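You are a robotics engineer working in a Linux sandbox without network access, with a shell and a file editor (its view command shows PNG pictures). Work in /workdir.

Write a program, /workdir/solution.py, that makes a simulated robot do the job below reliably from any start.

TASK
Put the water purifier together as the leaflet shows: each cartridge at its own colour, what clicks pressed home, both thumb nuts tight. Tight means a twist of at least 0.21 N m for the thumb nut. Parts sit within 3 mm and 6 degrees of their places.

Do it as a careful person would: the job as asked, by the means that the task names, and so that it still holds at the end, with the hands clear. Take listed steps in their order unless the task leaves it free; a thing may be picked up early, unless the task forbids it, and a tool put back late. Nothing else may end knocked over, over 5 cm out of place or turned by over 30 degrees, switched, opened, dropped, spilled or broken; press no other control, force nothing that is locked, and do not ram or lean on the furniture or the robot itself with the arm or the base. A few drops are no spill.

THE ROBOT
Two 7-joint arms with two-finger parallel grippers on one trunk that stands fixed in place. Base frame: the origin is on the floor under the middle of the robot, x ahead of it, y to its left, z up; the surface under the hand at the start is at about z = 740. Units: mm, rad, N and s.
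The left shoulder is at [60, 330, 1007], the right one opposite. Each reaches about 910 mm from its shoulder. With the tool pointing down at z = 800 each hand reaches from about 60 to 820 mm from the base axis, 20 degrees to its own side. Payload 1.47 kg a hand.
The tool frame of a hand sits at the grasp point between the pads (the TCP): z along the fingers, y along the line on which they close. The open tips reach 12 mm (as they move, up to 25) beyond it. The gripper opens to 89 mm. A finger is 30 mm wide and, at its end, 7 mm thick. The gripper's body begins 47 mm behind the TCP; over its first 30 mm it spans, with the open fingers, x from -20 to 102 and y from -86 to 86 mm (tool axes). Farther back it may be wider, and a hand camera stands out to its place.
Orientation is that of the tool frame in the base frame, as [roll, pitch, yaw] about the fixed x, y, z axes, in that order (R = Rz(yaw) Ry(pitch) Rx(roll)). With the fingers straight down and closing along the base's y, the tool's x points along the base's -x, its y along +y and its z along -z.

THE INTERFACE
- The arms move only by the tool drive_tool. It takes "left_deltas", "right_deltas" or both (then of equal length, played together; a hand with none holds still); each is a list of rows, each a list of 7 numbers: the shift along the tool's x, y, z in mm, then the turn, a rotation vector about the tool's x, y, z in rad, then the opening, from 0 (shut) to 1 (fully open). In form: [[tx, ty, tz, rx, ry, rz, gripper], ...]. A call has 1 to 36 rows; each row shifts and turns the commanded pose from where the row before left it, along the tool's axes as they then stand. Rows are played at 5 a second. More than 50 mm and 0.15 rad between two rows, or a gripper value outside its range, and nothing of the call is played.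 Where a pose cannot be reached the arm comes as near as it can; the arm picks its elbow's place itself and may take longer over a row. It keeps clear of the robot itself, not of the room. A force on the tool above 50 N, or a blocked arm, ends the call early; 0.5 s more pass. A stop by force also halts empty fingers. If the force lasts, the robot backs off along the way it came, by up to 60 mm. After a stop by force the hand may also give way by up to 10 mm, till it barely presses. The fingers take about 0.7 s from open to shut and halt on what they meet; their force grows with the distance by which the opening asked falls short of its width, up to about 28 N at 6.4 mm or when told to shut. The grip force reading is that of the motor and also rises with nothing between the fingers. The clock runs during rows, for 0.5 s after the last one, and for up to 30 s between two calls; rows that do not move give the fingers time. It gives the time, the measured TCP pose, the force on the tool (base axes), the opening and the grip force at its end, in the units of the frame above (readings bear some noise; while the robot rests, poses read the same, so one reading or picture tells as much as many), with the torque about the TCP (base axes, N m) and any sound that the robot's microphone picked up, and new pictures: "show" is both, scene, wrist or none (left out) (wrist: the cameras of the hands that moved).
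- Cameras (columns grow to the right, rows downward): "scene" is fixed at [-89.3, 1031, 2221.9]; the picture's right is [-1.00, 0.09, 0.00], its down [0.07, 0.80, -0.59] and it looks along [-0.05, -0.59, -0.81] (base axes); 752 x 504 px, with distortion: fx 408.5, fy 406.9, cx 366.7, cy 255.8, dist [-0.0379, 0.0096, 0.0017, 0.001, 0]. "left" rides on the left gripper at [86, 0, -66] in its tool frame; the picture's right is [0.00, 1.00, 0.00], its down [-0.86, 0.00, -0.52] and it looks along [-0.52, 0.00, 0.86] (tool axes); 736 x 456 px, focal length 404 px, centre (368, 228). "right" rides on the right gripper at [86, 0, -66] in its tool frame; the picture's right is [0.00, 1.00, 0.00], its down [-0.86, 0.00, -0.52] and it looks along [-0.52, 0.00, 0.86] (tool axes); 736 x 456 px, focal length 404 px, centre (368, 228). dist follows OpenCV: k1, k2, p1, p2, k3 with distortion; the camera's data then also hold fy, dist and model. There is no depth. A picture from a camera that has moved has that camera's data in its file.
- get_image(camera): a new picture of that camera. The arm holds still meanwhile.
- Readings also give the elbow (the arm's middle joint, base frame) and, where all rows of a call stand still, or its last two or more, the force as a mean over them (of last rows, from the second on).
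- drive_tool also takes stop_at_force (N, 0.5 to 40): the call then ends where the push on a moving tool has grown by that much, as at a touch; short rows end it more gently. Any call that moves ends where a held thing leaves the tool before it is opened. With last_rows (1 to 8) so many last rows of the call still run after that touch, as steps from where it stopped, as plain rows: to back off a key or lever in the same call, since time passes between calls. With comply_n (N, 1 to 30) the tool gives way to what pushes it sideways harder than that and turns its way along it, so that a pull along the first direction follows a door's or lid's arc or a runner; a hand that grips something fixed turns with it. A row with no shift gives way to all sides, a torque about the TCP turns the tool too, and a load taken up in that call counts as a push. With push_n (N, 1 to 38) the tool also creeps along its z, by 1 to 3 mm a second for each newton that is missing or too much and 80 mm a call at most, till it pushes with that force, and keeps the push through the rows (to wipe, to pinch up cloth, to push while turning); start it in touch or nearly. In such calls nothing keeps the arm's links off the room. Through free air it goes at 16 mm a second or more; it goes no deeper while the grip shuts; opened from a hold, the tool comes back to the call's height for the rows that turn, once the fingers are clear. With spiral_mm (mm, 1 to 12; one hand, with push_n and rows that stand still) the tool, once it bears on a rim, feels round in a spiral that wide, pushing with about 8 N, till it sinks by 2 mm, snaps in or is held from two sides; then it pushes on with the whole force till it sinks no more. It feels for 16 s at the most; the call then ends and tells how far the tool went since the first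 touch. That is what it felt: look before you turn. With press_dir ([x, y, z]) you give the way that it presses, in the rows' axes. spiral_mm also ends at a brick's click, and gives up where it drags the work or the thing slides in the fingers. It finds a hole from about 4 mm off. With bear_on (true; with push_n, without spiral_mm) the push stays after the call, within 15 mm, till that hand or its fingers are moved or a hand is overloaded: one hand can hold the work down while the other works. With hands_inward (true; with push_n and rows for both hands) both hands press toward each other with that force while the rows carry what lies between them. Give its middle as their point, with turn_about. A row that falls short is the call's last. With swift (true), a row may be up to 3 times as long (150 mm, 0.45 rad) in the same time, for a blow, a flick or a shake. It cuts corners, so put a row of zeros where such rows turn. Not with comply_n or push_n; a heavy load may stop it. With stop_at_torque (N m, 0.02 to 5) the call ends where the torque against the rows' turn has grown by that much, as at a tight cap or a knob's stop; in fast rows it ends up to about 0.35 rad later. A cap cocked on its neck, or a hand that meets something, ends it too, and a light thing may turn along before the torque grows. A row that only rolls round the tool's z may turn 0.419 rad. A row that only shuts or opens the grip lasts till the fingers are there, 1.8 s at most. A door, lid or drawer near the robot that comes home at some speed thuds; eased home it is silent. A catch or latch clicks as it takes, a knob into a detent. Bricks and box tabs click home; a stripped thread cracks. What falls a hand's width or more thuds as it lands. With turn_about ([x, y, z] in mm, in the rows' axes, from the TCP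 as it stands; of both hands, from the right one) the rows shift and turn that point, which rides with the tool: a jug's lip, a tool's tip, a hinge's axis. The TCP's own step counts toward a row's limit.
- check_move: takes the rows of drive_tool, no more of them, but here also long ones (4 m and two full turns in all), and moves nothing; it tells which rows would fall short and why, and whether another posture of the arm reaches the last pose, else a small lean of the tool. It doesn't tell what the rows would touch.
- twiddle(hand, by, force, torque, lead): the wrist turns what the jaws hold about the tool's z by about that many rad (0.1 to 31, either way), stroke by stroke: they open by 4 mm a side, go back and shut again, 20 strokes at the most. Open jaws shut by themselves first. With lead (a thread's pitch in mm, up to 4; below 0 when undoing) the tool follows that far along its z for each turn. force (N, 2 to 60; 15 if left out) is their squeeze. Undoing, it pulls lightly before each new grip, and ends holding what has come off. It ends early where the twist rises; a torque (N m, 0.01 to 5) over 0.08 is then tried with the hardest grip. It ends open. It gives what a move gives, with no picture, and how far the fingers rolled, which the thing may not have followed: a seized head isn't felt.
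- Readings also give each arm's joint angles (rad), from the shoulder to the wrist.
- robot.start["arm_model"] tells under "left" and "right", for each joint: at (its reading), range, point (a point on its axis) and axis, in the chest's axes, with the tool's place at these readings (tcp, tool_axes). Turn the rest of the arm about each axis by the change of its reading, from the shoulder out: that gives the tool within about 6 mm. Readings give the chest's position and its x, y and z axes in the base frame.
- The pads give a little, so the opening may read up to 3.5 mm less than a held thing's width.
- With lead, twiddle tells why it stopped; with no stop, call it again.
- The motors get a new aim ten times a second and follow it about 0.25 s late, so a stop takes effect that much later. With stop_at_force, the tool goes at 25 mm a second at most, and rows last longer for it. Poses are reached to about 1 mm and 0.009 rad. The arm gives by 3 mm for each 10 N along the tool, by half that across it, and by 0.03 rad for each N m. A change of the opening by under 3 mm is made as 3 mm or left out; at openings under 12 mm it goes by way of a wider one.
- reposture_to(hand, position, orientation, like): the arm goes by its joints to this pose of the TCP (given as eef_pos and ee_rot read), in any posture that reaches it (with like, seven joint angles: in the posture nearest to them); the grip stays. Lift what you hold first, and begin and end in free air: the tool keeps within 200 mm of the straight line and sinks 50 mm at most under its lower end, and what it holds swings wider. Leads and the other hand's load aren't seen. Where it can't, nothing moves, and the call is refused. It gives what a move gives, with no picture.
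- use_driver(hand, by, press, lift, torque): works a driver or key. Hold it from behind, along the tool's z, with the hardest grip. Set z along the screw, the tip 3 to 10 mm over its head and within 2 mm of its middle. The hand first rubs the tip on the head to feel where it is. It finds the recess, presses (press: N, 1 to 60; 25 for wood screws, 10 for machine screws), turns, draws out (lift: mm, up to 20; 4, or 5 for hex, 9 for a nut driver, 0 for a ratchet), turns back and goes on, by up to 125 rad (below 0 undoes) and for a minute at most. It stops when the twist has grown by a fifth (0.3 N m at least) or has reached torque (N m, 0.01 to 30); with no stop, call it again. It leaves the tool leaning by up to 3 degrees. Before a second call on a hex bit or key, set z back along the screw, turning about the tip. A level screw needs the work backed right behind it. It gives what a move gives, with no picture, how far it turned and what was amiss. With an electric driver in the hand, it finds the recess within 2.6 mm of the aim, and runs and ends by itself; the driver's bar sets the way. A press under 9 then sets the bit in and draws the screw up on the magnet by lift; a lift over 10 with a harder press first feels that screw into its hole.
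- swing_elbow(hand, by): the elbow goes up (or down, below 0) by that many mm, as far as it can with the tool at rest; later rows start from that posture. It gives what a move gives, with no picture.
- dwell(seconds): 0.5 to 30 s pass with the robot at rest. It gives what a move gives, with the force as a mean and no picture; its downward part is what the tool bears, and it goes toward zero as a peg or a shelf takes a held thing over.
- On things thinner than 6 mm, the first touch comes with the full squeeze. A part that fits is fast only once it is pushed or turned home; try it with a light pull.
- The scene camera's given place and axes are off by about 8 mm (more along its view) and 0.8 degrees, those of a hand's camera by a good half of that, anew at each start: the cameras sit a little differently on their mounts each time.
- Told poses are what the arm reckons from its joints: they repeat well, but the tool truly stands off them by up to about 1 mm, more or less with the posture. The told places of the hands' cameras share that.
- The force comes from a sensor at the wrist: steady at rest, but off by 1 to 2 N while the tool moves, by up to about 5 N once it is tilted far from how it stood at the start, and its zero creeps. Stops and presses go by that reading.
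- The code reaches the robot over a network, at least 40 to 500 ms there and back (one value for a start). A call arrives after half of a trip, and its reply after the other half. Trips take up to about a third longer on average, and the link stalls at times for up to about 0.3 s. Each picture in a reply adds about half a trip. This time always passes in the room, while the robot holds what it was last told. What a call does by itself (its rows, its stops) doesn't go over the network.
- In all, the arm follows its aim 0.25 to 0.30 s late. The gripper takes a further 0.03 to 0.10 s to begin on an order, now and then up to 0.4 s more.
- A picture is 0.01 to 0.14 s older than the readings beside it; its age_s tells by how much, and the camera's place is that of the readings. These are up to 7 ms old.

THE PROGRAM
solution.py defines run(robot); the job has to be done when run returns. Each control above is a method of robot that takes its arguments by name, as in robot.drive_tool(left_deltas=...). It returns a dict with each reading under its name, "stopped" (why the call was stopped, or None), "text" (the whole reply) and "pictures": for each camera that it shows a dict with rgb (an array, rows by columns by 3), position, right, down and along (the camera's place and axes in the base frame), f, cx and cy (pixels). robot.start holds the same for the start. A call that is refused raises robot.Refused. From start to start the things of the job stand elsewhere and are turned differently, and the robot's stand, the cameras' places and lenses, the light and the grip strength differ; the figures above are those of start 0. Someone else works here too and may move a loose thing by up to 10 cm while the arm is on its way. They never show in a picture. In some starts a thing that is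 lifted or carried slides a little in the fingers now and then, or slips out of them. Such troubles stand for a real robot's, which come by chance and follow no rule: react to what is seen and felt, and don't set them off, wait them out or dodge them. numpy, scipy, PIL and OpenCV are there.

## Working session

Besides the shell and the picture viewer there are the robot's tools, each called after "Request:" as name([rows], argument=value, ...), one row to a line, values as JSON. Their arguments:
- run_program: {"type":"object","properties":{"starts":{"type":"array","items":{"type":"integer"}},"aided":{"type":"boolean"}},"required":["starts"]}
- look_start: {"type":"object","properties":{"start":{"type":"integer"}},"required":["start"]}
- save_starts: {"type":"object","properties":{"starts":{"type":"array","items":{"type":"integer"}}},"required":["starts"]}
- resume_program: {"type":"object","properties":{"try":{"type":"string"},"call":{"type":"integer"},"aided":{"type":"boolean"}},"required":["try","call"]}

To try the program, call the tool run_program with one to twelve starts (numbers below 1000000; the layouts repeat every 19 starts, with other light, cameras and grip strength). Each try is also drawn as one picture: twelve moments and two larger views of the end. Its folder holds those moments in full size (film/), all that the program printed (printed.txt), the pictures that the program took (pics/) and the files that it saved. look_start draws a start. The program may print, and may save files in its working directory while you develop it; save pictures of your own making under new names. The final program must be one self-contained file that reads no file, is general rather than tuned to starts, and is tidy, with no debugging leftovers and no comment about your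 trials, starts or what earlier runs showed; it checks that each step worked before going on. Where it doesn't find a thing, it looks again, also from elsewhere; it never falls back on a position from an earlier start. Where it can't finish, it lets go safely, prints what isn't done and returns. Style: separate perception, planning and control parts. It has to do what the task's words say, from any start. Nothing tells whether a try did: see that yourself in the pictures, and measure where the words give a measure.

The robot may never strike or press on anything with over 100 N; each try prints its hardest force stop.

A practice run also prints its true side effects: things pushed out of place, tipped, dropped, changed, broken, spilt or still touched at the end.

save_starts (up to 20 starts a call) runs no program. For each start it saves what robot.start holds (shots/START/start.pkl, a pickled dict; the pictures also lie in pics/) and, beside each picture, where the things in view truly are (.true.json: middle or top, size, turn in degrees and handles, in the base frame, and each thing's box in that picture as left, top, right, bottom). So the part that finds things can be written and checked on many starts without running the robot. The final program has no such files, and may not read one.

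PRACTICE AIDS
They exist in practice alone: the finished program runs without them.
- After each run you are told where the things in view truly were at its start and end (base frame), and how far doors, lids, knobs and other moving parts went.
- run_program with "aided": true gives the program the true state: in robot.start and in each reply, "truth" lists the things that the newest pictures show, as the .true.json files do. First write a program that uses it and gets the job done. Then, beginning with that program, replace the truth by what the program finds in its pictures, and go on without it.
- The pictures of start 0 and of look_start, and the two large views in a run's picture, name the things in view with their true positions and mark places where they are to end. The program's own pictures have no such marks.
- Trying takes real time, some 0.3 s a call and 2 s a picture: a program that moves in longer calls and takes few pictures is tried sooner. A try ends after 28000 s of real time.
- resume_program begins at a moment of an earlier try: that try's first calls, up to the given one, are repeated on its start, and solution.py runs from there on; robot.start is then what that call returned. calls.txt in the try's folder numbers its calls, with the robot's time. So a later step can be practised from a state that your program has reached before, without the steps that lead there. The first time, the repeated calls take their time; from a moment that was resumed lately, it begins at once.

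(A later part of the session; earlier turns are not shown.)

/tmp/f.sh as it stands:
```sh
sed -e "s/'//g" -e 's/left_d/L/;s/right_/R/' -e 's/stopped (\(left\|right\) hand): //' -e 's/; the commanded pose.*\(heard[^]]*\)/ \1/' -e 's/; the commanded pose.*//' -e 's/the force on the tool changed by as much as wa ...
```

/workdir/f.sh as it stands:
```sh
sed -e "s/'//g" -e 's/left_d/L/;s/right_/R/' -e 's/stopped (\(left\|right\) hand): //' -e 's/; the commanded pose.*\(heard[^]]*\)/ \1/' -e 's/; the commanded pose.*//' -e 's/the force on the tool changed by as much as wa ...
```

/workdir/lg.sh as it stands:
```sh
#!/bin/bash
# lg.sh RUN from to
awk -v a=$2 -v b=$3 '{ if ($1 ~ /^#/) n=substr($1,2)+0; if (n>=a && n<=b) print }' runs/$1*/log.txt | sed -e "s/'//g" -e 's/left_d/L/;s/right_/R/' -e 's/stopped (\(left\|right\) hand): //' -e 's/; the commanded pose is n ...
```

```bash
cd /workdir && cat src/e_plan.py
```

```text
# ======================================================================================
# Planning
# ======================================================================================

FULL_OPENING = 89.0
LOOK_BACK, TWIST_BACK, LIFT, HOVER, DRAG = 50.0, 30.0, 25.0, 14.0, 60.0
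MOST_LEAN = rad(62)
CAMERA_PLACE, CAMERA_SLANT = np.array([86.0, 0.0, -66.0]), rad(31.2)


class Arm:
    """The kinematics of one arm, for stacks of postures."""

    def __init__(self, start, side):
        model = start["arm_model"][side]
        chest = frame(start["chest position"], Rotation.from_matrix(np.transpose(start["chest axes"])).as_matrix())
        self.zero, (self.low, self.high) = np.array(model["at"]), np.transpose(model["range"])
        self.pivots = place(chest, np.array(model["point"]))
        self.axes = unit(np.array(model["axis"]) @ chest[:3, :3].T)
        self.tool = chest @ frame(model["tcp"], Rotation.from_matrix(np.transpose(model["tool_axes"])).as_matrix())
        self.shoulder = self.pivots[0]
        self.span = norm(self.pivots[3] - self.shoulder) + norm(self.pivots[5] - self.pivots[3])

    def chain(self, joints):
        """The tool's poses, and the joints' pivots and axes."""
        rotation, shift = np.tile(np.eye(3), (len(joints), 1, 1)), np.zeros((len(joints), 3))
        pivots, axes = np.empty((2, len(joints), 7, 3))
        for k, (pivot, axis) in enumerate(zip(self.pivots, self.axes)):
            pivots[:, k], axes[:, k] = rotation @ pivot + shift, rotation @ axis
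            cross, angle = np.cross(np.eye(3), axis), (joints[:, k] - self.zero[k])[:, None, None]
            rotation = rotation @ (np.eye(3) + np.sin(angle) * cross + (1 - np.cos(angle)) * (cross @ cross))
            shift = pivots[:, k] - rotation @ pivot
        return frame(shift, rotation) @ self.tool, pivots, axes

    def solve(self, joints, poses, rounds=8, tidy=0.0):
        """The postures nearest to the given ones that reach poses, and whether they do."""
        for count in range(rounds):
            tools, pivots, axes = self.chain(joints)
            rest = poses[..., :3, :3] @ np.swapaxes(tools[:, :3, :3], 1, 2)
            error = np.c_[(poses[..., :3, 3] - tools[:, :3, 3]) / 300, turn_vector(rest)]
            slopes = np.concatenate([np.cross(axes, tools[:, None, :3, 3] - pivots) / 300, axes], 2)
            jacobian = np.swapaxes(slopes, 1, 2)
            wish = -tidy * (count < rounds - 5) * (joints * np.eye(7)[2])[..., None]
            change = (wish + slopes @ np.linalg.solve(jacobian @ slopes + 5e-4 * np.eye(6),
                                                      error[..., None] - jacobian @ wish))[..., 0]
            change *= np.minimum(1, 0.4 / (abs(change).max(1, keepdims=True) + 1e-9))
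            joints = np.clip(joints + change, self.low + 0.05, self.high - 0.05)
        return joints, norm(error, axis=1) * 300 < 0.6

    def posture(self, poses):
        """The elbow-up postures that reach poses, and whether they do."""
        wrist = place(poses, -250 * EZ) - self.shoulder
        bearing = np.arctan2(wrist[:, 1], wrist[:, 0])
        yaw = np.arctan2(-poses[:, 0, 1] - poses[:, 1, 0], poses[:, 1, 1] - poses[:, 0, 0])
        joints, sense = np.tile([0, 0.5, 0, 1.5, 0, 1.2, 0], (len(poses), 1)), np.sign(self.axes[0, 2])
        joints[:, 0], joints[:, 6] = sense * bearing, sense * (bearing - yaw) % (2 * np.pi) - np.pi
        return self.solve(joints, poses, 24, 0.3)

    def stretch(self, joints):
        """How far the wrist is from its greatest distance to the shoulder."""
        return self.span - norm(self.chain(joints)[1][:, 5] - self.shoulder, axis=1)

    def strain(self, joints):
        """A cost for being near the end of the reach or of a joint's range."""
        slack = np.minimum(joints - self.low, self.high - joints).min(1)
        return ((30 - self.stretch(joints)).clip(0) / 16) ** 2 + ((0.4 - slack).clip(0) / 0.14) ** 2

    def across(self, tools, free=100):
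        """A cost for working on the other arm's side."""
        return ((-np.sign(self.shoulder[1]) * tools[:, 1, 3] - free).clip(0) / 60) ** 2

    def forearm(self, joints):
        """Balls (x, y, z, radius) round the forearm and wrist."""
        pivots = self.chain(joints)[1]
        share = np.linspace(0.25, 1, 4)[:, None]
        centres = pivots[:, None, 3] * (1 - share) + pivots[:, None, 5] * share
        return np.dstack([centres, np.full(centres.shape[:2], 52.0)])


def balls(radius, centres):
    return np.c_[centres, np.full(len(centres), radius)]


def carried(poses, body):
    """Balls given in the frame of poses, in the outer frame."""
    centres = place(poses, body[:, :3])
    return np.concatenate([centres, np.broadcast_to(body[:, 3:], (*centres.shape[:-1], 1))], -1)


HOUSING = np.vstack([balls(6, box((-14, 14), np.linspace(-47, 47, 9), [-53])),
                     *[balls(r, box([0], np.linspace(r - 53, 53 - r, 4), [z]))
                       for r, z in ((22, -69), (27, -92), (31, -116), (35, -142))],
                     balls(14, box([-41], (-22, 0, 22), (-92, -108))),
                     balls(10, box((73, 94), (-5, 5), (-73, -88))),
                     balls(13, np.linspace((36, 0, -115), (66, 0, -92), 3)),
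                     balls(45, box([0], [0], (-175, -210, -245)))])


@functools.lru_cache(None)
def hand_balls(opening, width):
    """Balls round a hand at an opening, with its tips as far out as when shut to a width."""
    half, tip = opening / 2, finger_tip(width)
    elbow = np.array([0, np.interp(opening, (0, 27, 49, 89), (46, 57, 65, 79)),
                      np.interp(opening, (0, 27, 49, 89), (-46, -48, -54, -68))])
    linkage = np.vstack([np.linspace((0, half + 12, tip - 47), elbow, 4)[1:],
                         np.linspace(elbow, (0, 50, -100), 4)[1:-1]])
    finger = np.vstack([balls(0, box((-15.5, 15.5), (half, half + 7), [tip])),
                        balls(0, box((-8.5, 8.5), [half + 14.5], [tip - 7])),
                        balls(3.5, box((-12, -4, 4, 12), [half + 3.5], tip - 3.5 - 8 * np.arange(5))),
                        balls(7.2, box([0], [half + 7.3], tip - 14 - 8 * np.arange(5))),
                        balls(7, box((-7, 7), [half + 9], np.linspace(tip - 47, -50, 3))),
                        balls(7, linkage - 6 * EX), balls(7, linkage + 6 * EX)])
    return np.vstack([finger, finger * (1, -1, 1, 1), HOUSING])


def clearance(body, things, most):
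    """How far each of a stack of ball sets (n, k, 4) stays from shapes at given poses."""
    room = np.full(body.shape[:2], float(most))
    for shape, pose in things:
        low = body[..., 2] - body[..., 3] < place(pose, shape.corners)[:, 2].max() + most
        local, radii = place(inverse(pose), body[low][:, :3]), body[low][:, 3]
        near = (abs(local - shape.centre) < shape.half + (radii + most)[:, None]).all(1)
        low[low] = near
        room[low] = np.minimum(room[low], shape.distance(local[near]) - radii[near])
    return room.min(1)


class Room:
    """What a hand may run into, leaving out the given parts."""

    def __init__(self, scene, *but):
        self.scene = scene
        parts = [part for part in scene.parts if part.pose is not None and part not in but]
        self.loose = [(part.kind.shape, part.pose) for part in parts if part.slot is None]
        self.firm = [(part.kind.shape, part.pose) for part in parts if part.slot is not None]
        self.firm += [(BASE.shape, scene.base.pose), *scene.stands.items()]

    def above_ground(self, body):
        table = (body[..., 2] - body[..., 3]).min(1) - self.scene.board[2, 3] + BOARD_THICKNESS
        return np.minimum(table, clearance(body, [(BOARD_SHAPE, self.scene.board)], 40))

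    def beside_furniture(self, body):
        """Furniture is taken to be as high as a basket at its edge, and to rise inward."""
        depth = self.scene.into_furniture(body[..., :3])
        top = TABLE_TOP + np.maximum(85 + 0.35 * depth, 1.4 * depth).clip(85, 275)
        return (np.maximum(-depth, body[..., 2] - top) - body[..., 3]).min(1)

    def free(self, body, most):
        return np.min([self.above_ground(body), self.beside_furniture(body),
                       clearance(body, self.firm + self.loose, most)], 0)

    def crowding(self, body):
        """A cost for coming near things. Loose ones may be brushed aside if need be."""
        cost = np.where(self.above_ground(body) < 1.5, np.inf, 0)
        for distance, least in ((lambda b: clearance(b, self.firm, 6), 0),
                                (lambda b: clearance(b, self.loose, 6), -12),
                                (lambda b: self.beside_furniture(b) + 4, -8)):
            left = np.isfinite(cost)
            room = distance(body[left])
            cost[left] += np.where(room < least, np.inf, 0.25 * (6 - room).clip(0) + (room < 0) * (5 - room))
        return cost


# ---- Grips

def holds(kind):
    """The ways to take a part: closing axis, width, the way down, the point to pinch,
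    how far the fingers may go past that point, and a cost."""
    if kind is LINK:
        return [(EX, 23.6, s * EZ, (0, y, 10), 7, abs(y) / 12) for s in (1, -1) for y in (0, -22, 22)] + [
            (EZ, 20, EX, (0, 0, 10), 8.8, 0), (EY, 85.4, EX, (0, 0, 21), 8.8, 3),
            (EX, 23.6, EY, (0, -8, 10), 10, 0), (EZ, 20, EY, (0, -8, 10), 10, 0)]
    if kind is BAR:
        return [(EX, 26.2, -EZ, (0, y, 3), past, cost + abs(y) / 8)
                for past, cost in ((9.5, 0), (1.2, 3), (0.3, 5)) for y in (0, -20, 20, -40, 40)]
    if kind is NUT:
        return [(EX, 29, down, (0, 0, 9), past - less, less / 2) for less in (0, 3)
                for down, past in ((-EZ, 6), (EZ, 3.5), (EY, 11))] + [
            (EZ, 14.9, EY, (0, 0, 7.5), 11, 1), (EX, 29, EY, (0, 0, 18), 11, 0.5)]
    if kind is KNOB:
        return [(EX, 31.4, down, (0, 0, 11), past - less, less / 3) for less in (0, 4)
                for down, past in ((-EZ, 7), (EZ, 8), (EY, 12))] + [(EX, 31.4, EY, (0, 0, 22), 12, 0.5)]
    if kind is GRID:
        return [(closing, width, down, (0, 0, 10), past, cost) for closing, width in ((EY, 74.8), (EX, 52.8))
                for down, past, cost in ((-EZ, 0, 0), (-EZ, 6.5, 0.5), (EZ, 5.5, 0))] + [
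            (EY, 74.8, EX, (0, 0, 9), 8, 0), (EZ, 20.5, EX, (0, 0, 10), 8, 1)]
    if kind is SPOUT:
        return [(EX, 10, -EZ, (0, 0, 50.5), 8, 0), (EX, 10, -EZ, (0, 0, 72), 8, 1.5)] + [
            (EY, 23.8, s * EX, (0, 0, 30), 6, 2) for s in (1, -1)]
    return [(EX, 46.6, -EZ, (0, 0, 66), 10, 0)] + [
        (EX, 46.6, EY, (0, 0, z), past, cost + more) for z, cost in ((68, 0), (48, 0.7), (25, 2))
        for past, more in ((19.5, 0), (11, 2))]


def tool_on(hold, lean, roll):
    """The tool's pose in a part's frame for a hold, leaning about and across the closing axis."""
    closing, width, down, point, past, _ = hold
    across = np.cross(closing, down)
    rotation = turn(roll * across) @ turn(lean * closing) @ np.c_[across, closing, down]
    tip, half = finger_tip(width), width / 2 + 11
    deepest = (box((-15.5, 15.5), (-half, half), [tip]) @ rotation.T @ down).max()
    pinch = rotation @ (np.clip(-20 * np.sin(lean), -8, 8), 0, tip - 8)
    return frame(point - pinch + (pinch @ down + past - deepest) * down, rotation)


class Grip:
    """The tool's pose in a part's frame as it closes, and once the part has settled in it.
    An exact grip holds the part surely enough to fit it."""

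    def __init__(self, pose, settled, width, cost=0.0, exact=True):
        self.pose, self.settled, self.width, self.cost, self.exact = pose, settled, width, cost, exact
        self.opening = min(width + 8, FULL_OPENING)


@functools.lru_cache(None)
def grips_of(kind):
    grips = []
    rolls = rad([0, 10, -10, 17, -17, 24, -24] if kind.turns else [0])
    for hold, lean, roll, flip in itertools.product(
            holds(kind), rad([0, 10, -10, 20, -20, 32, -32, 45, -45, 58, -58]), rolls, (0, np.pi)):
        closing, width, down, point, _, cost = hold
        pose = tool_on(hold, lean, roll) @ spin(flip * EZ)
        settled = turned(pose, -roll / 2 * np.cross(closing, down), point)
        blind = kind is SPOUT and place(pose, CAMERA_PLACE)[1] > 30
        grips.append(Grip(pose, settled, width, cost + 10 * abs(roll) + 3 * blind, not roll or kind is BAR))
    room = clearance(carried(np.array([g.pose for g in grips]), HOUSING), [(kind.shape, frame())], 6)
    return [grip for grip, distance in zip(grips, room) if distance > 4]


@functools.lru_cache(None)
def touches():
    """The ways to set the shut fingertips on a point from above."""
    poses = [spin(yaw * EZ) @ tool_on((EX, 0, -EZ, np.zeros(3), 0, 0), lean, roll)
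             for yaw in np.arange(12) * np.pi / 6
             for lean, roll in rad([(0, 0), (25, 0), (-25, 0), (45, 0), (-45, 0), (0, 25), (0, -25)])]
    return [Grip(pose, pose, 0.0) for pose in poses]


def likenesses(kind, pose):
    """All poses in which a part fills the same space."""
    count = kind.turns or 24
    first = 0 if kind.turns or abs(pose[2, 2]) > 0.999 else np.arctan2(-pose[2, 0], pose[2, 1])
    poses = pose @ spin((first + np.arange(count) * 2 * np.pi / count)[:, None] * EZ)
    return np.concatenate([poses, poses @ turned(frame(), np.pi * EY, kind.middle)]) if kind is BAR else poses


class Station:
    """Where a hand takes or leaves a part: the part's pose, the tool's and the arm's."""

    def __init__(self, pose, tool, joints, cost):
        self.pose, self.tool, self.joints, self.cost = pose, tool, joints, cost


class Move:
    """One carry of a part, to its slot or (with no slot) to a free spot on the table."""

    def __init__(self, part, side, grip, pick, drop, slot):
        self.part, self.side, self.grip, self.pick, self.drop, self.slot = part, side, grip, pick, drop, slot
        self.cost = grip.cost + pick.cost + drop.cost


class Planner:
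    DETOUR = 4.0

    def __init__(self, scene, start):
        self.scene, self.arms = scene, {side: Arm(start, side) for side in SIDES}
        self.failures = []

    @contextlib.contextmanager
    def trying(self, side, station):
        """Notes a station at which something goes wrong, so that others are preferred."""
        self.failures.append((side, station.tool))
        yield
        self.failures.pop()

    def stations(self, room, grips, poses, rise, lean_cost, picking=False, sides=SIDES, costs=0.0):
        """For each side and grip, the best station among those at the given poses of a part.
        The hand has to be able to draw back from there, and to go up by `rise`."""
        relations = np.array([grip.pose if picking else grip.settled for grip in grips])
        tools = poses[None] @ relations[:, None]
        lean = np.arccos(-tools[..., 2, 2].clip(-1, 1))
        cost = np.where(lean < MOST_LEAN, lean_cost * ((lean / rad(45)) ** 2 + (lean / rad(52)) ** 6) + costs, np.inf)
        for sizes in {(grip.opening, grip.width) for grip in grips}:
            alike = np.array([(grip.opening, grip.width) == sizes for grip in grips])[:, None]
            worst = np.zeros(cost.shape)
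            for way in (tools, backed(tools, 25), backed(tools, LOOK_BACK), shifted(tools, rise * EZ)):
                left = alike & np.isfinite(cost + worst)
                worst[left] = np.maximum(worst[left], room.crowding(carried(way[left], hand_balls(*sizes))))
            cost += worst
        found = {}
        for side in sides:
            arm = self.arms[side]
            near = norm(place(tools, -247 * EZ) - arm.shoulder, axis=-1) < arm.span + 80
            rows, columns = np.nonzero(np.isfinite(cost) & near)
            if not len(rows):
                continue
            chosen = tools[rows, columns]
            joints, reached = arm.posture(chosen)
            strain = arm.strain(joints)
            for way in (backed(chosen, LOOK_BACK), shifted(chosen, rise * EZ)):
                others, also = arm.solve(joints, way)
                reached, strain = reached & also, np.maximum(strain, arm.strain(others))
            total = cost[rows, columns] + strain + arm.across(chosen) + room.crowding(arm.forearm(joints))
            for failed_side, failed in self.failures:
                total += 3 * (failed_side == side) * (norm(chosen[:, :3, 3] - failed[:3, 3], axis=1) < 25) * (
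                    norm(chosen[:, :3, :3] - failed[:3, :3], axis=(1, 2)) < 0.6)
            for k in np.argsort(-total):
                if reached[k] and np.isfinite(total[k]):
                    found[side, grips[rows[k]]] = Station(poses[columns[k]], chosen[k], joints[k], total[k])
        return found

    def picks(self, part):
        found = self.stations(Room(self.scene, part), grips_of(part.kind),
                              likenesses(part.kind, part.pose), LIFT, 0.8, picking=True)
        return dict(sorted(found.items(), key=lambda item: item[0][1].cost + item[1].cost))

    def plan(self, part, slots):
        """The best next move of a part toward one of the slots, or None."""
        picks, room, moves = self.picks(part), Room(self.scene, part), []
        if not picks:
            return None
        exact = list({grip: None for _, grip in picks if grip.exact})
        for slot in slots if exact else ():
            goal = self.scene.base.pose @ slot.home
            drops = self.stations(room, exact, likenesses(part.kind, goal), slot.lead + HOVER, 2.0)
            moves += [Move(part, *key, picks[key], drops[key], slot) for key in drops if key in picks]
        (_, grip), pick = next(iter(picks.items()))
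        if not moves or min(move.cost for move in moves) > grip.cost + pick.cost + self.DETOUR:
            moves += self.detours(part, dict(list(picks.items())[:80]))
        return min(moves, key=lambda move: move.cost, default=None)

    def detours(self, part, picks):
        """Moves to a free spot that both arms reach, with the part as nearly upright as can be."""
        kind, room, moves = part.kind, Room(self.scene, part), []
        grips, sides = list({grip: None for _, grip in picks}), {side for side, _ in picks}
        if kind is SPOUT and SPOUT_HOLDER in self.scene.stands:
            holder = self.scene.stands[SPOUT_HOLDER]
            poses, costs = np.array([holder, holder @ spin(np.pi * EZ)]), 8 * (gap(part.pose, holder)[0] < 5)
            drops = self.stations(room, grips, poses, LIFT, 0.6, sides=sides, costs=self.DETOUR + costs)
            moves = [Move(part, *key, picks[key], drops[key], None) for key in drops if key in picks]
            if moves:
                return moves
        spots = self.free_spots(room, kind)
        already = norm(spots[:, :2] - part.centre[:2], axis=1).min() < 30
        for rest in sorted(rests_of(kind, -EY), key=lambda rest: -rest[2]):
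            if rest[2] < part.pose[2, 2] - 0.3 or (rest[2] < 1 and moves and rest[2] < moves[0].drop.pose[2, 2] - 0.3):
                break
            yaws = turn(np.arange(0, 2 * np.pi, np.pi / 8)[:, None] * EZ) @ turn(shortest_turn(rest, EZ))
            lowest = (kind.shape.corners @ rest).min()
            poses = np.concatenate([frame(spot - (yaws @ kind.shape.centre) * (1, 1, 0) + (height - lowest) * EZ, yaws)
                                    for spot in spots for height in (0, 7)])
            costs = 2.0 * (np.arange(len(poses)) // len(yaws) % 2) + 0.7 * (poses[:, 0, 2] + (rest[2] < 1))
            costs += self.DETOUR * (2 - rest[2]) + 8 * (already and rest[2] < part.pose[2, 2] + 0.3)
            costs += 0.2 * (np.ptp(place(poses, kind.skin)[..., 0], axis=1) - 120).clip(0)
            drops = self.stations(room, grips, poses, LIFT, 0.6, sides=sides, costs=costs)
            moves += [Move(part, *key, picks[key], drops[key], None) for key in drops if key in picks]
        return moves

    def drag(self, part):
        """A move that draws a part into the open under a fingertip, or None."""
        room, solid = Room(self.scene, part), part.kind.shape.solids[0]
        middle = place(part.pose, solid.centre)
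        top = solid.span(solid.centre[None], solid.centre + 200 * part.pose[2, :3], 0)[1][0] * 200
        touch = frame(middle + top * EZ)
        shifts = ring(DRAG, 0, count=16)
        skin = place(part.pose, part.kind.skin) + 2 * EZ
        bodies = [balls(0, (skin + share * shift)) for share in (0, 0.25, 0.5, 0.75, 1) for shift in shifts]
        firm = np.minimum(clearance(np.array(bodies), room.firm, 40), room.beside_furniture(np.array(bodies)))
        firm = firm.reshape(5, -1)
        far = np.min([norm((middle + shifts - arm.shoulder)[:, :2], axis=1) for arm in self.arms.values()], 0)
        costs = ((np.minimum(firm[0], 0) - firm.min(0)).clip(0) - 0.15 * firm[-1] + 0.04 * abs(far - 480)
                 - 0.05 * clearance(np.array(bodies[-16:]), room.loose, 40))
        starts, moves = self.stations(room, touches(), touch[None], LIFT, 0.8), []
        for k in np.argsort(costs)[:6] if starts else ():
            halfway, ends = (self.stations(room, touches(), shifted(touch, share * shifts[k])[None], LIFT, 0, costs=costs[k])
                             for share in (0.5, 1))
            moves += [Move(part, *key, starts[key], ends[key], None) for key in ends if key in starts and key in halfway]
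        return min(moves, key=lambda move: move.cost, default=None)

    def free_spots(self, room, kind, count=2):
        """Bare places on the table in easy reach of both arms."""
        scene = self.scene
        spots = box(np.arange(340, 561, 20), np.arange(-240, 241, 20), [scene.board[2, 3] - BOARD_THICKNESS])
        body = balls(0, spots + 8 * EZ)[:, None]
        size = min(kind.shape.radius, 60)
        reach = np.array([norm((spots - arm.shoulder)[:, :2], axis=1) for arm in self.arms.values()])
        merit = (clearance(body, room.firm + room.loose, 130) - 0.15 * abs(reach - 500).sum(0)
                 - scene.into_furniture(spots).clip(-110, None)
                 - 100 * (clearance(body - (0, 0, 4, 0), [(BOARD_SHAPE, scene.board)], 99) < size + 25))
        chosen = []
        for _ in range(count):
            chosen.append(spots[merit.argmax()])
            merit = merit - 50 * (norm(spots - chosen[-1], axis=1) < 70)
        return np.array(chosen)

    def route(self, side, joints, target, posture, body, room, loaded):
        """A way from a posture to a target pose: a straight leg out, swings by the joints,
        and a straight leg in. Gives the corners between them as (pose, posture)."""
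        arm = self.arms[side]

        def corners(joints, tool):
            way = EZ if loaded else -tool[:3, 2]
            inward = unit((arm.shoulder - tool[:3, 3]) * (1, 1, 0))
            shifts = np.array([along * way + up * EZ + pull * inward for along, up, pull in
                               ((0, 0, 0), (25, 0, 0), (50, 0, 0), (80, 0, 0), (120, 0, 0), (170, 0, 0),
                                (30, 50, 0), (50, 110, 0), (0, 5, 40), (30, 0, 40), (70, 0, 50),
                                (110, 0, 70), (160, 0, 90), (60, 170, 110))])
            postures, good = np.tile(joints, (len(shifts), 1)), np.ones(len(shifts), bool)
            least = min(free(postures[:1])[0] - 1.5, 6)
            for share in np.linspace(1 / 8, 1, 8):
                postures, reached = arm.solve(postures, shifted(tool, share * shifts), 6)
                good &= reached & (free(postures) > least)
            good[0] = True
            return [(norm(s), shifted(tool, s), q, distance)
                    for s, q, distance, ok in zip(shifts, postures, free(postures), good) if ok]

        def free(postures):
            return np.minimum(room.free(carried(arm.chain(postures)[0], body), 30),
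                              room.free(arm.forearm(postures), 30))

        @functools.lru_cache(None)
        def swing(first, second):
            postures = np.linspace(first, second, int(abs(np.subtract(first, second)).max() / 0.04) + 2)
            tools = arm.chain(postures)[0][:, :3, 3]
            astray = norm(tools - np.linspace(tools[0], tools[-1], len(tools)), axis=1).max() > 170
            sunk = tools[:, 2].min() < tools[[0, -1], 2].min() - 35
            return -np.inf if astray or sunk else free(postures).min()

        start = arm.chain(joints[None])[0][0]
        if abs(joints - posture).max() < 0.25 and swing(tuple(joints), tuple(posture)) > 4:
            return [(start, joints)]
        pairs = sorted(itertools.product(corners(joints, start), corners(posture, target)),
                       key=lambda pair: pair[0][0] + pair[1][0])
        for margin, humps in ((22, [0]), (22, [60, 140]), (10, [0, 60, 140]), (3, [0, 60, 140])):
            for (_, first, leave, room1), (_, last, arrive, room2) in pairs:
                for hump in humps if min(room1, room2) >= margin else ():
                    way = [(first, leave), (last, arrive)]
                    if hump:
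                        middle = (leave + arrive)[None] / 2
                        over = arm.chain(middle)[0][0]
                        over[:3, 3] = (first[:3, 3] + last[:3, 3]) / 2 + hump * EZ
                        middle, reached = arm.solve(middle, over)
                        if not reached[0]:
                            continue
                        way.insert(1, (over, middle[0]))
                    if all(swing(tuple(a[1]), tuple(b[1])) >= margin for a, b in zip(way, way[1:])):
                        return way
        return None

    def opening(self, move):
        """The widest opening, up to a point, with which the fingers come down as freely."""
        tools = np.array([move.pick.tool, backed(move.pick.tool, 25), backed(move.pick.tool, LOOK_BACK)])
        room, width = Room(self.scene, move.part), move.grip.width
        openings = [min(width + more, FULL_OPENING) for more in (8, 13, 18)]
        costs = [room.crowding(carried(tools, hand_balls(opening, width))).max() for opening in openings]
        return max(opening for opening, cost in zip(openings, costs) if cost <= costs[0] + 0.2)

    def best_posture(self, tools, opening, sides=SIDES):
        """Of the given poses in free air, the easiest: side, pose and posture. None if none."""
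        room, best = Room(self.scene), (np.inf, None)
        free = room.free(carried(tools, hand_balls(opening, opening)), 30) > 12
        for side in sides:
            arm = self.arms[side]
            joints, reached = arm.posture(tools)
            cost = np.where(reached & free, arm.strain(joints) + arm.across(tools, -50), np.inf)
            if cost.min() < best[0]:
                best = cost.min(), (side, tools[cost.argmin()], joints[cost.argmin()])
        return best[1]

    def twisting(self, post):
        """Side, pose and posture for turning a nut, with the wrist wound back all the way.
        The tool leans a little only where it could not reach otherwise."""
        for lean in rad([0, 1.5, 3, 4.5, 6, 8]):
            for side, arm in sorted(self.arms.items(), key=lambda item: norm(item[1].shoulder - post)):
                outward = unit((post - arm.shoulder) * (1, 1, 0))
                tool = frame(post, turn(lean * np.cross(outward, EZ)) @ np.c_[outward, np.cross(-EZ, outward), -EZ])
                tool = backed(tool, finger_tip(29))
                joints, reached = arm.posture(np.array([backed(tool, TWIST_BACK), tool]))
                if reached.all() and arm.stretch(joints).min() > 5:
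                    return side, tool, joints[0]
        return None


def viewpoint(target, yaw, tilt, distance):
    """The tool's pose from which its camera sees a point, looking `tilt` off straight down."""
    rotation = turn(yaw * EZ) @ turn((np.pi + CAMERA_SLANT - tilt) * EY)
    camera = rotation @ CAMERA_PLACE
    return frame(target - camera - distance * rotation @ turn(-CAMERA_SLANT * EY) @ EZ, rotation)
```

```bash
cd /workdir && ./lg.sh 032_start52 274 304 400 | grep -v route | bash f.sh 150; ./lg.sh 032_start52 365 384 400 | bash f.sh 170
```

```text
 #274 t585.8 drive {L: 1x[0,0,0,0,0,0,0.38],show: wrist} -> [695.1,80.7,930.7] F [-1.3,0.7,0.2] Tz 0.03 w 34
 track base agree 0.98 due 2062 shift [-0.17 -0.03 0.06] turn [ 0. 0.02 -0.04] at [658.95 12.89 824.25]
 track link agree 0.96 due 707 shift [-0.11 0.19 0.76] turn [ 0.34 -0.2 -0.26] at [695.52 73.17 862.39]
CHECK link clicked True fitted True
MOVE bar left goal cost 6.7+3.6+1.8 lean 33 33 from [804.71 13.64 764.14] to [695.52 13.03 872.4 ]
 #275 t588.3 drive {L: 1x[-0.58,0.41,-24.99,-0,-0,0,0.38]} -> [695.6,84.2,955.3] F [-0.7,1.1,0.8] Tz 0.01 w 34
 #276 t589.6 repos {positi: [789.36,98.2,904.34],like: [0.17,1.01,-0,0.84,0.59,1.1,1.47]} -> [788.8,98.3,904.4] F [-0.8,1.6,0.5] Tz 0.04 w 34 q [0.17,
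 #277 t593.3 drive {L: 4x[6.52,-2.22,17.93,0,0,0,0.38],stop_a: 10} -> [793.7,81.9,830.2] F [-1,0.9,0.7] Tz 0.08 w 34
 #278 t594.2 drive {L: 1x[0,0,0,0,0,0,0.38],show: wrist} -> [793.8,82.5,829.5] F [-1,1.2,0.8] Tz 0.07 w 34
 track bar agree 0.99 due 765 shift [ 3.41 -1.31 1.22] turn [-0.5 -0.67 -1.29] at [808.12 12.33 765.36]
 find bar False cpu 7.3
 #279 t603.2 drive {L: 3x[-8.61,2.76,-23.92,0,0,-0,0.38]} -> [789.3,98.9,904.8] F [-1,1,1.1] Tz 0.05 w 34
 #280 t606 repos {positi: [770.61,33.33,959],like: [0.38,0.72,0.01,1.25,0.12,0.64,-0.22]} -> [770.2,33.6,959.2] F [-0.8,1.3,0.4] Tz -0.06 w 34 q [0.37
 #281 t607.2 drive {L: 1x[0,0,0,0,0,0,1]} -> [770.1,32.9,958.6] F [-0.9,1,0.6] Tz -0.04 w 88.4
 #282 t608.1 drive {L: 1x[0,0,0,0,0,0,1],show: wrist} -> [770.1,32.9,958.6] F [-0.8,1.2,0.6] Tz -0.06 w 88.4
 #283 t610.1 repos {positi: [705.99,49.57,933.53],like: [0.58,0.5,-0.19,1.95,-0.05,-0.19,0.16]} -> [706.3,49.6,933.8] F [-1.1,1.5,0.4] Tz -0.13 w 88.4
 #284 t611 drive {L: 1x[0,0,0,0,0,0,1],show: wrist} -> [706.4,49.6,933.6] F [-1.1,1.4,0.4] Tz -0.11 w 88.4
 find bar True [806.7 14.66 766.35] up [0. 0. 1.] agree 0.95 cpu 0.4
MOVE bar left goal cost 3+3.3+1.2 lean 36 33 from [806.7 14.66 766.35] to [695.52 13.03 872.4 ]
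 #285 t614 drive {L: 1x[0,0,0,0,0,0,0.38]} -> [706.4,49.6,933.5] F [-0.9,1.4,0.3] Tz -0.11 w 34.4
 #286 t615.4 drive {L: 3x[12.86,0.06,-20.3,0,-0,0,0.38]} -> [684,57.3,1001.4] F [-0.5,1.2,1.1] Tz -0.11 w 34.4
 #287 t617.8 repos {positi: [782.31,59.84,906.65],like: [0.24,0.9,0.02,1.06,0.63,0.87,1.38]} -> [782.1,59.8,906.8] F [-1.5,0.9,0.6] Tz 0.08 w 34.4 q [
 #288 t621.5 drive {L: 4x[6.37,-3.64,17.62,0,0,0,0.38],stop_a: 10} -> [789.6,43.4,832.4] F [-1.5,1.2,0.9] Tz 0.08 w 34.4
 #289 t622.4 drive {L: 1x[0,0,0,0,0,0,0.38],show: wrist} -> [789.6,43.8,832.5] F [-1.3,1.2,0.9] Tz 0.07 w 34.4
 track bar agree 0.98 due 742 shift [ 1.17 -0.3 -0.61] turn [-0.29 0.95 -0.29] at [807.87 14.36 765.75]
 #290 t624.1 drive {L: 1x[0.72,2.09,5.9,0.02,-0.01,-0.01,0.38]} -> [792.8,41.6,828.8] F [-1.4,1.1,0.9] Tz 0.07 w 34.4
 #291 t628 drive {L: 12x[0,0,3.75,0,0,0,0.38],stop_a: 6} -> [803.5,17.5,791.4] F [-1.4,1.3,0.7] Tz 0.08 w 34.4
 #292 t629 drive {L: 1x[0,0,0,0,0,0,0]} -> [803.4,17.4,791.1] F [-1.5,1.3,0.8] Tz 0.06 w 26.4
 #293 t630.9 drive {L: 5x[-2.58,1.38,-4.05,0,0,0,0],stop_a: 7} -> [803.3,17.3,816.3] F [-1,1.2,-0.2] Tz 0.03 w 26.4
 #294 t631.7 drive {L: 1x[0,0,0,0,0,0,0],show: wrist} -> [803.3,17.3,816.1] F [-0.9,1.3,-0.4] Tz 0.01 w 26.4
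 track bar agree 0.94 due 827 shift [0.74 3.19 2.16] turn [ 0.54 -0.29 -0.42] at [811.63 13.26 790.01]
 #295 t633.3 drive {L: 2x[-12.72,7.2,-20.59,0,0,0,0]} -> [803.9,18,866.4] F [-0.7,1.1,-0.1] Tz 0.03 w 26.4
 #296 t634.9 repos {positi: [690.23,16.3,991.28],like: [0.34,0.58,-0.01,1.32,0.59,0.98,1.59]} -> [689.7,16.2,991.7] F [-1.3,1.1,-0.4] Tz 0.06 w 26.4 q
 #297 t637.8 drive {L: 3x[8.71,-2.64,13.96,0,0,0,0],stop_a: 10} -> [690.5,16.2,940.6] F [-1,1,-0.4] Tz 0.07 w 26.4
 #298 t638.7 drive {L: 1x[0,0,0,0,0,0,0],show: wrist} -> [690.7,16.3,941.1] F [-1,0.9,-0.2] Tz 0.06 w 26.4
 track bar agree 0.95 due 849 shift [-0.99 -0.07 0.59] turn [ 0.75 0.12 -0.44] at [695.85 11.93 913.62]
 track base agree 0.99 due 1460 shift [ 0.63 -0.72 0.17] turn [-0.01 -0.01 0.01] at [659.58 12.17 824.42]
 #299 t639.9 drive {L: 2x[2.82,-0.69,4.04,-0.01,-0,0,0]} -> [691,17.2,931.3] F [-0.9,1.2,-0.6] Tz 0.05 w 26.4
 #300 t643.8 drive {L: 16x[1.03,-0.34,1.64,0,0,0,0],stop_a: 5,comply: 3} -> [691.4,16.8,903.1] F [-2.2,1.6,3.5] Tz 0.03 w 26.4
 #301 t645.1 drive {L: 8x[0.92,-0.3,1.47,0,0,0,0],stop_a: 6,comply: 3} -> [691.5,16.8,903.1] F [-0.7,0.7,1.4] Tz 0.06 w 26.4 q ["stopped in row 4: FOR
 #302 t646.2 drive {L: 1x[0,0,0,0,0,0,0.41]} -> [691.5,16.8,903] F [-0.9,1.1,0.7] Tz 0.05 w 36.8
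 #303 t647.8 drive {L: 4x[0,0,-12.5,0,0,0,0.41]} -> [684.1,43.5,944.6] F [-0.1,0.5,1] Tz 0.01 w 36.8
 #304 t648.7 drive {L: 1x[0,0,0,0,0,0,0.41],show: wrist} -> [684.2,43.2,944.5] F [-0.3,0.8,0.6] Tz 0.02 w 36.8
 track base agree 0.97 due 1578 shift [0.19 0.13 0.52] turn [ 0.04 0.01 -0.13] at [659.77 12.29 824.93]
 track bar agree 0.99 due 680 shift [ 0.57 -0.14 -0.71] turn [-0.3 0.64 0.02] at [696.91 12.22 875.37]
CHECK bar clicked False fitted True
MOVE thumb nut left goal cost 0+0+0.3 lean 0 0 from [483.31 274.18 747.86] to [696.93 152.36 878. ]
 #365 t767.2 drive {L: 1x[0,0,0,0,0,0,0.47],show: wrist} -> [694.5,154.5,934.1] F [-0.8,1,0.7] Tz -0.01 w 41.6
 track thumb nut agree 0.85 due 361 shift [-0.08 -0.48 1.27] turn [0.02 0.25 0.2 ] at [693.38 153.6 885.89]
TIGHT True
MOVE thumb nut left goal cost 0+0.4+2 lean 32 32 from [557.79 401.4 756.59] to [ 693.63 -125.95 878.48]
 route [[694,155,985],[530,433,845]] cpu 0.1
 #366 t769.3 drive {L: 2x[0.02,-0.37,-25.36,0,0,-0,0.47]} -> [694.3,155.4,984.1] F [-1,1.1,0.1] Tz -0.01 w 41.6
 #367 t771.7 repos {positi: [530.24,432.83,844.89],like: [-0.33,0.16,-0.04,2.31,0.91,0.69,1.19]} -> [531.3,433.4,849.3] F [0.3,0.2,6.7] Tz -0.04 w 42 q [-0.31,0.15,-0.07,
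 #368 t773.3 drive {L: 2x[0,0,12.5,0,0,0,0.47],stop_a: 10} -> [537.2,436.1,846.1] F [-1.1,0.7,0.3] Tz 0.02 w 42 q ["stopped in row 2: FORCE
Setback: the left hand met something on its way
 #369 t774.6 drive {L: 1x[0,0,0,0,0,0,1]} -> [537.7,436.4,846.1] F [-1.7,1.1,0.7] Tz 0.03 w 88.8
 route [[528,447,868],[623,33,956]] cpu 0.1
 #370 t775.7 drive {L: 1x[0.5,0.91,-25.61,0,0,-0,1]} -> [527.5,446.3,867] F [-1.4,1.2,0.4] Tz 0 w 88.8
 #371 t778 repos {positi: [622.76,33.14,955.88],like: [0.48,0.26,0,1.97,0.06,0.37,-0.09]} -> [622.6,32.9,955.9] F [-1.2,1.2,0.3] Tz -0.05 w 88.8 q [0.47,0.26,0.02,1.97,0.
 #372 t778.9 drive {L: 1x[0,0,0,0,0,0,1],show: wrist} -> [622.7,33.3,955.6] F [-1.2,1.5,0.4] Tz -0.07 w 88.8
 #373 t780.3 drive {R: 1x[0,0,0,0,0,0,1]} -> [280.1,-450.4,1079.7] F [0.9,0.4,0.9] Tz 0 w 88.4
 route [[623,33,956],[280,450,1080]] cpu 0.1
 #374 t782.6 repos {positi: [280,450,1080],like: [-0.5,-0.78,-0,2.36,0,1.56,-0.5]} -> [279.6,450.1,1079.3] F [-1.3,1.2,0.1] Tz -0.01 w 88.8 q [-0.49,-0.79,-0.01,2.37,-0,1
 route [[280,-450,1079],[657,-35,954]] cpu 0.1
 #375 t786.4 repos {positi: [656.86,-34.96,953.87],like: [0.49,0.84,-0,0.84,-0.09,1.51,2.07]} -> [657.2,-35.2,954.3] F [0.8,0.4,0.8] Tz -0.01 w 88.4 q [0.5,0.84,-0.02,0.8
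 #376 t787.3 drive {R: 1x[0,0,0,0,0,0,1],show: wrist} -> [657.1,-35.1,954] F [0.7,0.4,0.9] Tz -0.02 w 88.4
MOVE thumb nut left goal cost 0+0.4+2 lean 32 32 from [557.79 401.4 756.59] to [ 694.77 -126.05 877.01]
 #377 t789.5 drive {L: 1x[0,0,0,0,0,0,0.53]} -> [280.2,450.2,1080.3] F [-1.2,1,0.8] Tz -0.02 w 47.2
 route [[657,-35,954],[280,-450,1080]] cpu 0.1
 #378 t793.3 repos {positi: [280,-450,1080],like: [-0.5,-0.78,0,2.36,0,1.56,-0.5]} -> [279.3,-450.2,1079.4] F [0.6,0.2,1.2] Tz 0.01 w 88.4 q [-0.49,-0.78,-0.01,2.36,-0,1.
 route [[280,450,1080],[531,411,824]] cpu 0.1
 #379 t796.3 repos {positi: [530.76,410.58,823.69],like: [-0.23,0.13,0.09,2.45,1.36,0.24,1.37]} -> [536.7,409.7,834.8] F [3.2,-1.6,16.1] Tz -0.28 w 47.6 q [-0.26,0.12,0.1
Setback: the left hand fell short by 13 mm
 #380 t797.2 drive {L: 1x[-3.5,0.17,-5.41,0,0,0,0.53]} -> [533.8,409.9,835.2] F [0.6,-0.3,8.9] Tz -0.22 w 47.2
 #381 t798.1 drive {L: 1x[-1.9,0.06,-3.01,0,0,0,0.53]} -> [532.4,410.6,835.5] F [0.3,0.7,4.3] Tz -0.18 w 47.2
MOVE thumb nut left goal cost 0+0.4+2 lean 32 32 from [557.79 401.4 756.59] to [ 694.77 -126.05 877.01]
 route [[507,418,878],[532,389,824]] cpu 0.2
 #382 t800.2 drive {L: 2x[-0.17,-0.17,-24.88,0,-0,0,0.53]} -> [506.2,419.2,875.7] F [-0.7,1.1,0.4] Tz -0.09 w 47.2
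 #383 t805.6 repos {positi: [532.19,388.78,823.68],like: [1.03,0.3,-1.13,2.63,-0.26,-0.14,-2.42]} -> [532.4,389.2,823.4] F [-1,1.1,0.1] Tz -0.13 w 47.2 q [1.01,0.3,-1.17,
 #384 t806.5 drive {L: 1x[0,0,0,0,0,0,0.53],show: wrist} -> [532.3,389.2,823.3] F [-1.2,1.1,0.4] Tz -0.13 w 47.2
 track thumb nut agree 0.90 due 415 shift [1.06 3.04 0.37] turn [ 0.2 -0.16 -0.57] at [558.85 404.44 756.96]
```

```bash
cd /workdir && ./lg.sh 031_start52 362 372 400 | bash f.sh 190;  ./lg.sh 031_start52 106 128 400 | bash f.sh 170; cat st.py; grep -n "#36[678] \|#379 " runs/032_start52/log.txt | cut -c1-420
```

```text
 #362 t754 drive {L: 1x[0,0,0,0,0,0,0.47],show: wrist} -> [694,154,933.6] F [-1,1.2,0.7] Tz -0.02 w 41.6
 track thumb nut agree 0.84 due 346 shift [-0.06 -0.1 1.69] turn [-0.02 0.2 0.34] at [693.81 153.21 886.43]
TIGHT True
MOVE thumb nut left goal cost 0+0.4+2 lean 32 32 from [557.79 401.4 756.59] to [ 693.51 -126.71 878.4 ]
 route [[694,153,984],[530,433,845]] cpu 0.1
 #363 t756.2 drive {L: 2x[-0.08,0.29,-25.27,-0,-0,0,0.47]} -> [693,152.9,984.8] F [-0.9,1.1,0.9] Tz -0.01 w 41.6
 #364 t759.4 repos {positi: [530.24,432.83,844.89],like: [-0.33,0.16,-0.04,2.31,0.91,0.69,1.19]} -> [530.9,432.9,845.8] F [-1.3,1.5,0.9] Tz -0.02 w 41.6 q [-0.31,0.16,-0.07,2.31,0.92,0.69,1.
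 #365 t761.9 drive {L: 2x[-0,0,12.5,0,0,0,0.47],stop_a: 10} -> [539.2,422.9,824.2] F [-1.4,0.8,0.7] Tz 0.02 w 41.6
 #366 t762.9 drive {L: 1x[0,0,0,0,0,0,0.53]} -> [539.2,422.8,824.4] F [-1.2,0.6,1.4] Tz -0.01 w 46.8
 #367 t763.8 drive {L: 1x[0,0,0,0,0,0,0.53],show: wrist} -> [539.2,422.8,824.4] F [-0.8,0.5,1.6] Tz -0.02 w 46.8
 track thumb nut agree 0.85 due 415 shift [ 3.32 -0.63 0.98] turn [-0.5 -0.53 -0.04] at [561.11 400.78 757.56]
 #368 t764.9 drive {L: 1x[-1.93,2.02,5.44,-0,-0.01,0,0.53]} -> [543.5,420.8,820.6] F [-1.1,0.6,0.8] Tz -0.02 w 46.4
 #369 t766.3 drive {L: 12x[0,0,3.75,-0,0,0,0.53],stop_a: 6} -> [545.9,418.4,814.5] F [-1.6,1.1,1.6] Tz 0.03 w 46.8 q ["stopped in row 4: FORCE
Setback: a finger met something on its way to the thumb nut
 #370 t768.6 drive {L: 4x[0,0,-12.5,0,0,0,0.53]} -> [528.1,437.7,856.1] F [-1,1.4,0.6] Tz -0.02 w 46.8
MOVE thumb nut left goal cost 0+0.4+2 lean 31 32 from [561.11 400.78 757.56] to [ 693.51 -126.71 878.4 ]
 route [[528,438,856],[579,380,825]] cpu 0.1
 #371 t772.4 repos {positi: [579.3,379.87,825.01],like: [0.06,0.64,0,1.58,-0.39,1.35,-0.62]} -> [579.9,379.9,824.8] F [-0.2,1.1,0.2] Tz 0.02 w 46.8 q [0.06,0.64,0.01,1.57,-0.39,1.35,-0.62]
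 #372 t773.3 drive {L: 1x[0,0,0,0,0,0,0.53],show: wrist} -> [579.7,380.1,824.8] F [-0.3,1.1,0.2] Tz 0.01 w 46.8
 track thumb nut agree 0.81 due 412 shift [-3.84 0.94 0.4 ] turn [ 0.02 0.42 -0.16] at [557.27 401.72 757.97]
 #106 t236.3 drive {L: 1x[0,0,0,0,0,0,0.62],show: wrist} -> [664.1,-44,860.4] F [-0.5,0.2,0] Tz 0.02 w 55.6
 track base agree 0.92 due 3119 shift [-0.26 0.65 0.25] turn [ 0.05 -0.05 0.15] at [660.92 14.04 824.36]
 track red cartridge agree 0.94 due 935 shift [ 0.99 -1.02 0.55] turn [ 0.09 -0.65 -0.08] at [698.37 -77.01 813.04]
CHECK red cartridge clicked True fitted True
MOVE yellow cartridge left stage cost 4+12.6+8.9 lean 35 58 from [733.27 400.34 772.17] to [380. -40. 747.19]
 route [[547,51,934],[695,391,870]] cpu 0.2
 #107 t239 drive {L: 6x[7.28,-2.71,-26.79,-0,0,0,0.62]} -> [546.6,50,934.9] F [-0.3,-0.3,-0.2] Tz 0.05 w 55.6
 #108 t241.1 repos {positi: [695.33,390.97,870.23],like: [-0.33,0.42,0.26,2.06,0.31,0.08,2.14]} -> [695.4,391.2,870.4] F [-0.2,0,0] Tz 0.01 w 55.6 q [-0.31,0.42,0.24,2.05
 #109 t243.8 drive {L: 3x[-0,0,16.67,0,0,0,0.62],stop_a: 10} -> [723.8,387.8,829.8] F [-0.2,-0.2,0.3] Tz 0.03 w 55.6
 #110 t245.1 drive {L: 1x[0,0,0,0,0,0,0.73]} -> [723.8,387.8,829.8] F [0,0.1,-0.1] Tz 0 w 64.8
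 #111 t245.9 drive {L: 1x[0,0,0,0,0,0,0.73],show: wrist} -> [723.8,387.8,829.7] F [-0.1,-0.2,-0.1] Tz 0.03 w 64.8
 track yellow cartridge agree 0.98 due 1876 shift [3.57 1.9 0.5 ] turn [0. 0.1 0.48] at [736.84 402.24 772.67]
 #112 t247.1 drive {L: 1x[-1.86,3.43,6.62,-0,0,-0.01,0.73]} -> [730.5,389.4,826] F [-0.4,0.1,-0.4] Tz -0.01 w 64.8
 #113 t249 drive {L: 12x[0,0,3.75,-0,-0,0,0.73],stop_a: 6} -> [739.3,388.8,816.3] F [-0.3,-0.5,1.4] Tz 0.06 w 64.8 q ["stopped in row 6: FORCE
Setback: a finger met something on its way to the yellow cartridge
 #114 t250.5 drive {L: 4x[0,0,-12.5,0,0,0,0.73]} -> [709.6,391,855.9] F [-0.3,-0.3,-0.4] Tz 0.03 w 64.8
MOVE blue cartridge left stage cost 4+15.4+8.9 lean 32 58 from [626.92 397.34 772.15] to [380. -40. 747.19]
 route [[681,393,897],[605,395,857]] cpu 0.1
 #115 t252 drive {L: 2x[0.57,-1.05,-24.72,0,-0,-0,0.73]} -> [679.5,392.7,894.2] F [0,-0.3,-0.2] Tz 0.03 w 64.8
 #116 t255.3 repos {positi: [605.4,394.73,856.73],like: [-0.12,0.93,0,0.96,-0,1.81,-0]} -> [604.9,394.6,857.5] F [-0.2,-0.1,0.2] Tz 0.01 w 64.8 q [-0.12,0.93,0.01,0.96,-0
 #117 t257.6 drive {L: 2x[16.94,-0.07,4.37,0,0,0,0.73],stop_a: 10} -> [628.9,397.7,833.4] F [-2.2,0.4,3.6] Tz 0.13 w 65.2
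 #118 t258.4 drive {L: 1x[0,0,0,0,0,0,0.73],show: wrist} -> [629,397.7,833.3] F [-1.8,0.6,3.5] Tz 0.12 w 65.2
 track blue cartridge agree 0.96 due 1870 shift [-1.1 -0.6 1.14] turn [ 0.11 -0.17 -0.26] at [625.82 396.74 773.29]
 #119 t259.9 drive {L: 13x[-0.01,0.05,3.94,0,0,0,0.73],stop_a: 6} -> [629.1,397.4,833.4] F [-0.2,-0.1,2.2] Tz 0.03 w 64.8 q ["stopped in row 3: FORCE
Setback: a finger met something on its way to the blue cartridge
 #120 t260.8 drive {L: 4x[0,0,-12.5,0,0,0,0.73]} -> [632.7,398,839.2] F [-0.1,0.2,-0.2] Tz 0.03 w 64.8 q [left hand out of reach,approached as far as the arm can: row 1 (
MOVE yellow cartridge left stage cost 4+15.8+8.9 lean 35 58 from [736.84 402.24 772.67] to [380. -40. 747.19]
 #121 t262.1 drive {L: 1x[0,0,0,0,0,0,0.67]} -> [632.4,398.3,839.8] F [0.1,0.3,0.3] Tz 0.03 w 59.6
 route [[609,395,865],[711,391,904]] cpu 0.1
 #122 t264.1 drive {L: 2x[-17.09,-0.08,-4.59,0,-0,-0,0.67]} -> [609.3,395.4,865.6] F [0.1,0,-0.1] Tz 0.01 w 59.6
 #123 t267.6 repos {positi: [710.53,391.4,904.4],like: [-0.26,0.39,0.18,1.98,0.28,0.18,2.21]} -> [711.3,390.9,904.2] F [-0.4,0.3,-0.2] Tz -0.02 w 59.6 q [-0.2,0.39,0.13,1
 #124 t271.3 drive {L: 4x[6.4,-3.24,17.74,0,0,0,0.67],stop_a: 10} -> [728.1,390.1,830.1] F [-0.7,0.1,-0.2] Tz 0 w 59.6
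 #125 t272.1 drive {L: 1x[0,0,0,0,0,0,0.67],show: wrist} -> [728,390.1,830.4] F [-0.9,0.1,-0.2] Tz -0.01 w 59.6
 track yellow cartridge agree 0.99 due 1909 shift [ 0.56 0.71 -0.27] turn [-0.21 0.1 0.44] at [737.4 402.95 772.4 ]
 #126 t274.4 drive {L: 13x[0,0.08,3.89,-0,0,-0,0.67],stop_a: 6} -> [739.3,389.3,816.1] F [-1,-0.1,1.5] Tz 0.04 w 59.6 q ["stopped in row 7: FORCE
Setback: a finger met something on its way to the yellow cartridge
 #127 t275.8 drive {L: 4x[0,0,-12.5,0,0,0,0.67]} -> [710.2,391.3,856] F [-0.7,0,-0.1] Tz 0.01 w 59.6
MOVE blue cartridge left stage cost 4+15.4+8.9 lean 35 58 from [625.82 396.74 773.29] to [380. -40. 747.19]
 route [[682,394,896],[606,373,855]] cpu 0.1
 #128 t277.5 drive {L: 2x[0.72,-0.69,-24.5,0,-0,-0,0.67]} -> [680.6,393.8,895.5] F [-0.2,0,0] Tz 0 w 59.6
from dv import *
def state(run,n):
    d=pickle.load(open(glob.glob(f'runs/{run}*/s{n:03d}.pkl')[0],'rb'));sc=Scene()
    for s,(m,w) in d['eyes'].items(): sc.eyes[s].mount,sc.eyes[s].white=m,w
    sc.base.pose,sc.board,sc.socket_paints,sc.furniture=d['base'],d['board'],d['paints'],d['furniture']
    sc.stands={(BAR_BLOCKS if b else SPOUT_HOLDER):p for b,p in d["stands"]};sc.surveyed=True
    for p,(x,l) in zip(sc.parts,d['parts']): p.pose=x
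    steps=leaflet(sc.socket_paints)
    for s,(i,t) in zip([s for st in steps for s in st],d['slots']):
        if i is not None: s.part=sc.parts[i];s.part.slot=s;s.tight=t
    return sc,Planner(sc,d['start']),steps
def lean(t): return round(np.degrees(np.arccos(-t[2,2].clip(-1,1))))
def say(m): return None if m is None else f'{m.part.kind.name} {m.side} {"goal" if m.slot else "stage"} {m.grip.cost:.1f}+{m.pick.cost:.1f}+{m.drop.cost:.1f} lean {lean(m.pick.tool)} {lean(m.drop.tool)} up {m.drop.pose[2,2]:.1f} to {m.drop.pose[:3,3].round()}'
155:  #366 t769.3 drive {'left_d': '2x[0.02, -0.37, -25.36, 0.0, 0.0, -0.0, 0.47]'} -> [694.3, 155.4, 984.1] F [-1.0, 1.1, 0.1] Tz -0.01 w 41.6 q  []
156:  #367 t771.7 repos {'positi': [530.24, 432.83, 844.89], 'like': [-0.33, 0.16, -0.04, 2.31, 0.91, 0.69, 1.19]} -> [531.3, 433.4, 849.3] F [0.3, 0.2, 6.7] Tz -0.04 w 42.0 q [-0.31, 0.15, -0.07, 2.31, 0.92, 0.69, 1.19] []
157:  #368 t773.3 drive {'left_d': '2x[0.0, 0.0, 12.5, 0.0, 0.0, 0.0, 0.47]', 'stop_a': 10} -> [537.2, 436.1, 846.1] F [-1.1, 0.7, 0.3] Tz 0.02 w 42.0 q  ["stopped in row 2 (left hand): the force on the tool changed by as much as was asked; the commanded pose now lies on the row's line, as far along as the tool got"]
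175:  #379 t796.3 repos {'positi': [530.76, 410.58, 823.69], 'like': [-0.23, 0.13, 0.09, 2.45, 1.36, 0.24, 1.37]} -> [536.7, 409.7, 834.8] F [3.2, -1.6, 16.1] Tz -0.28 w 47.6 q [-0.26, 0.12, 0.13, 2.44, 1.35, 0.22, 1.38] []
```

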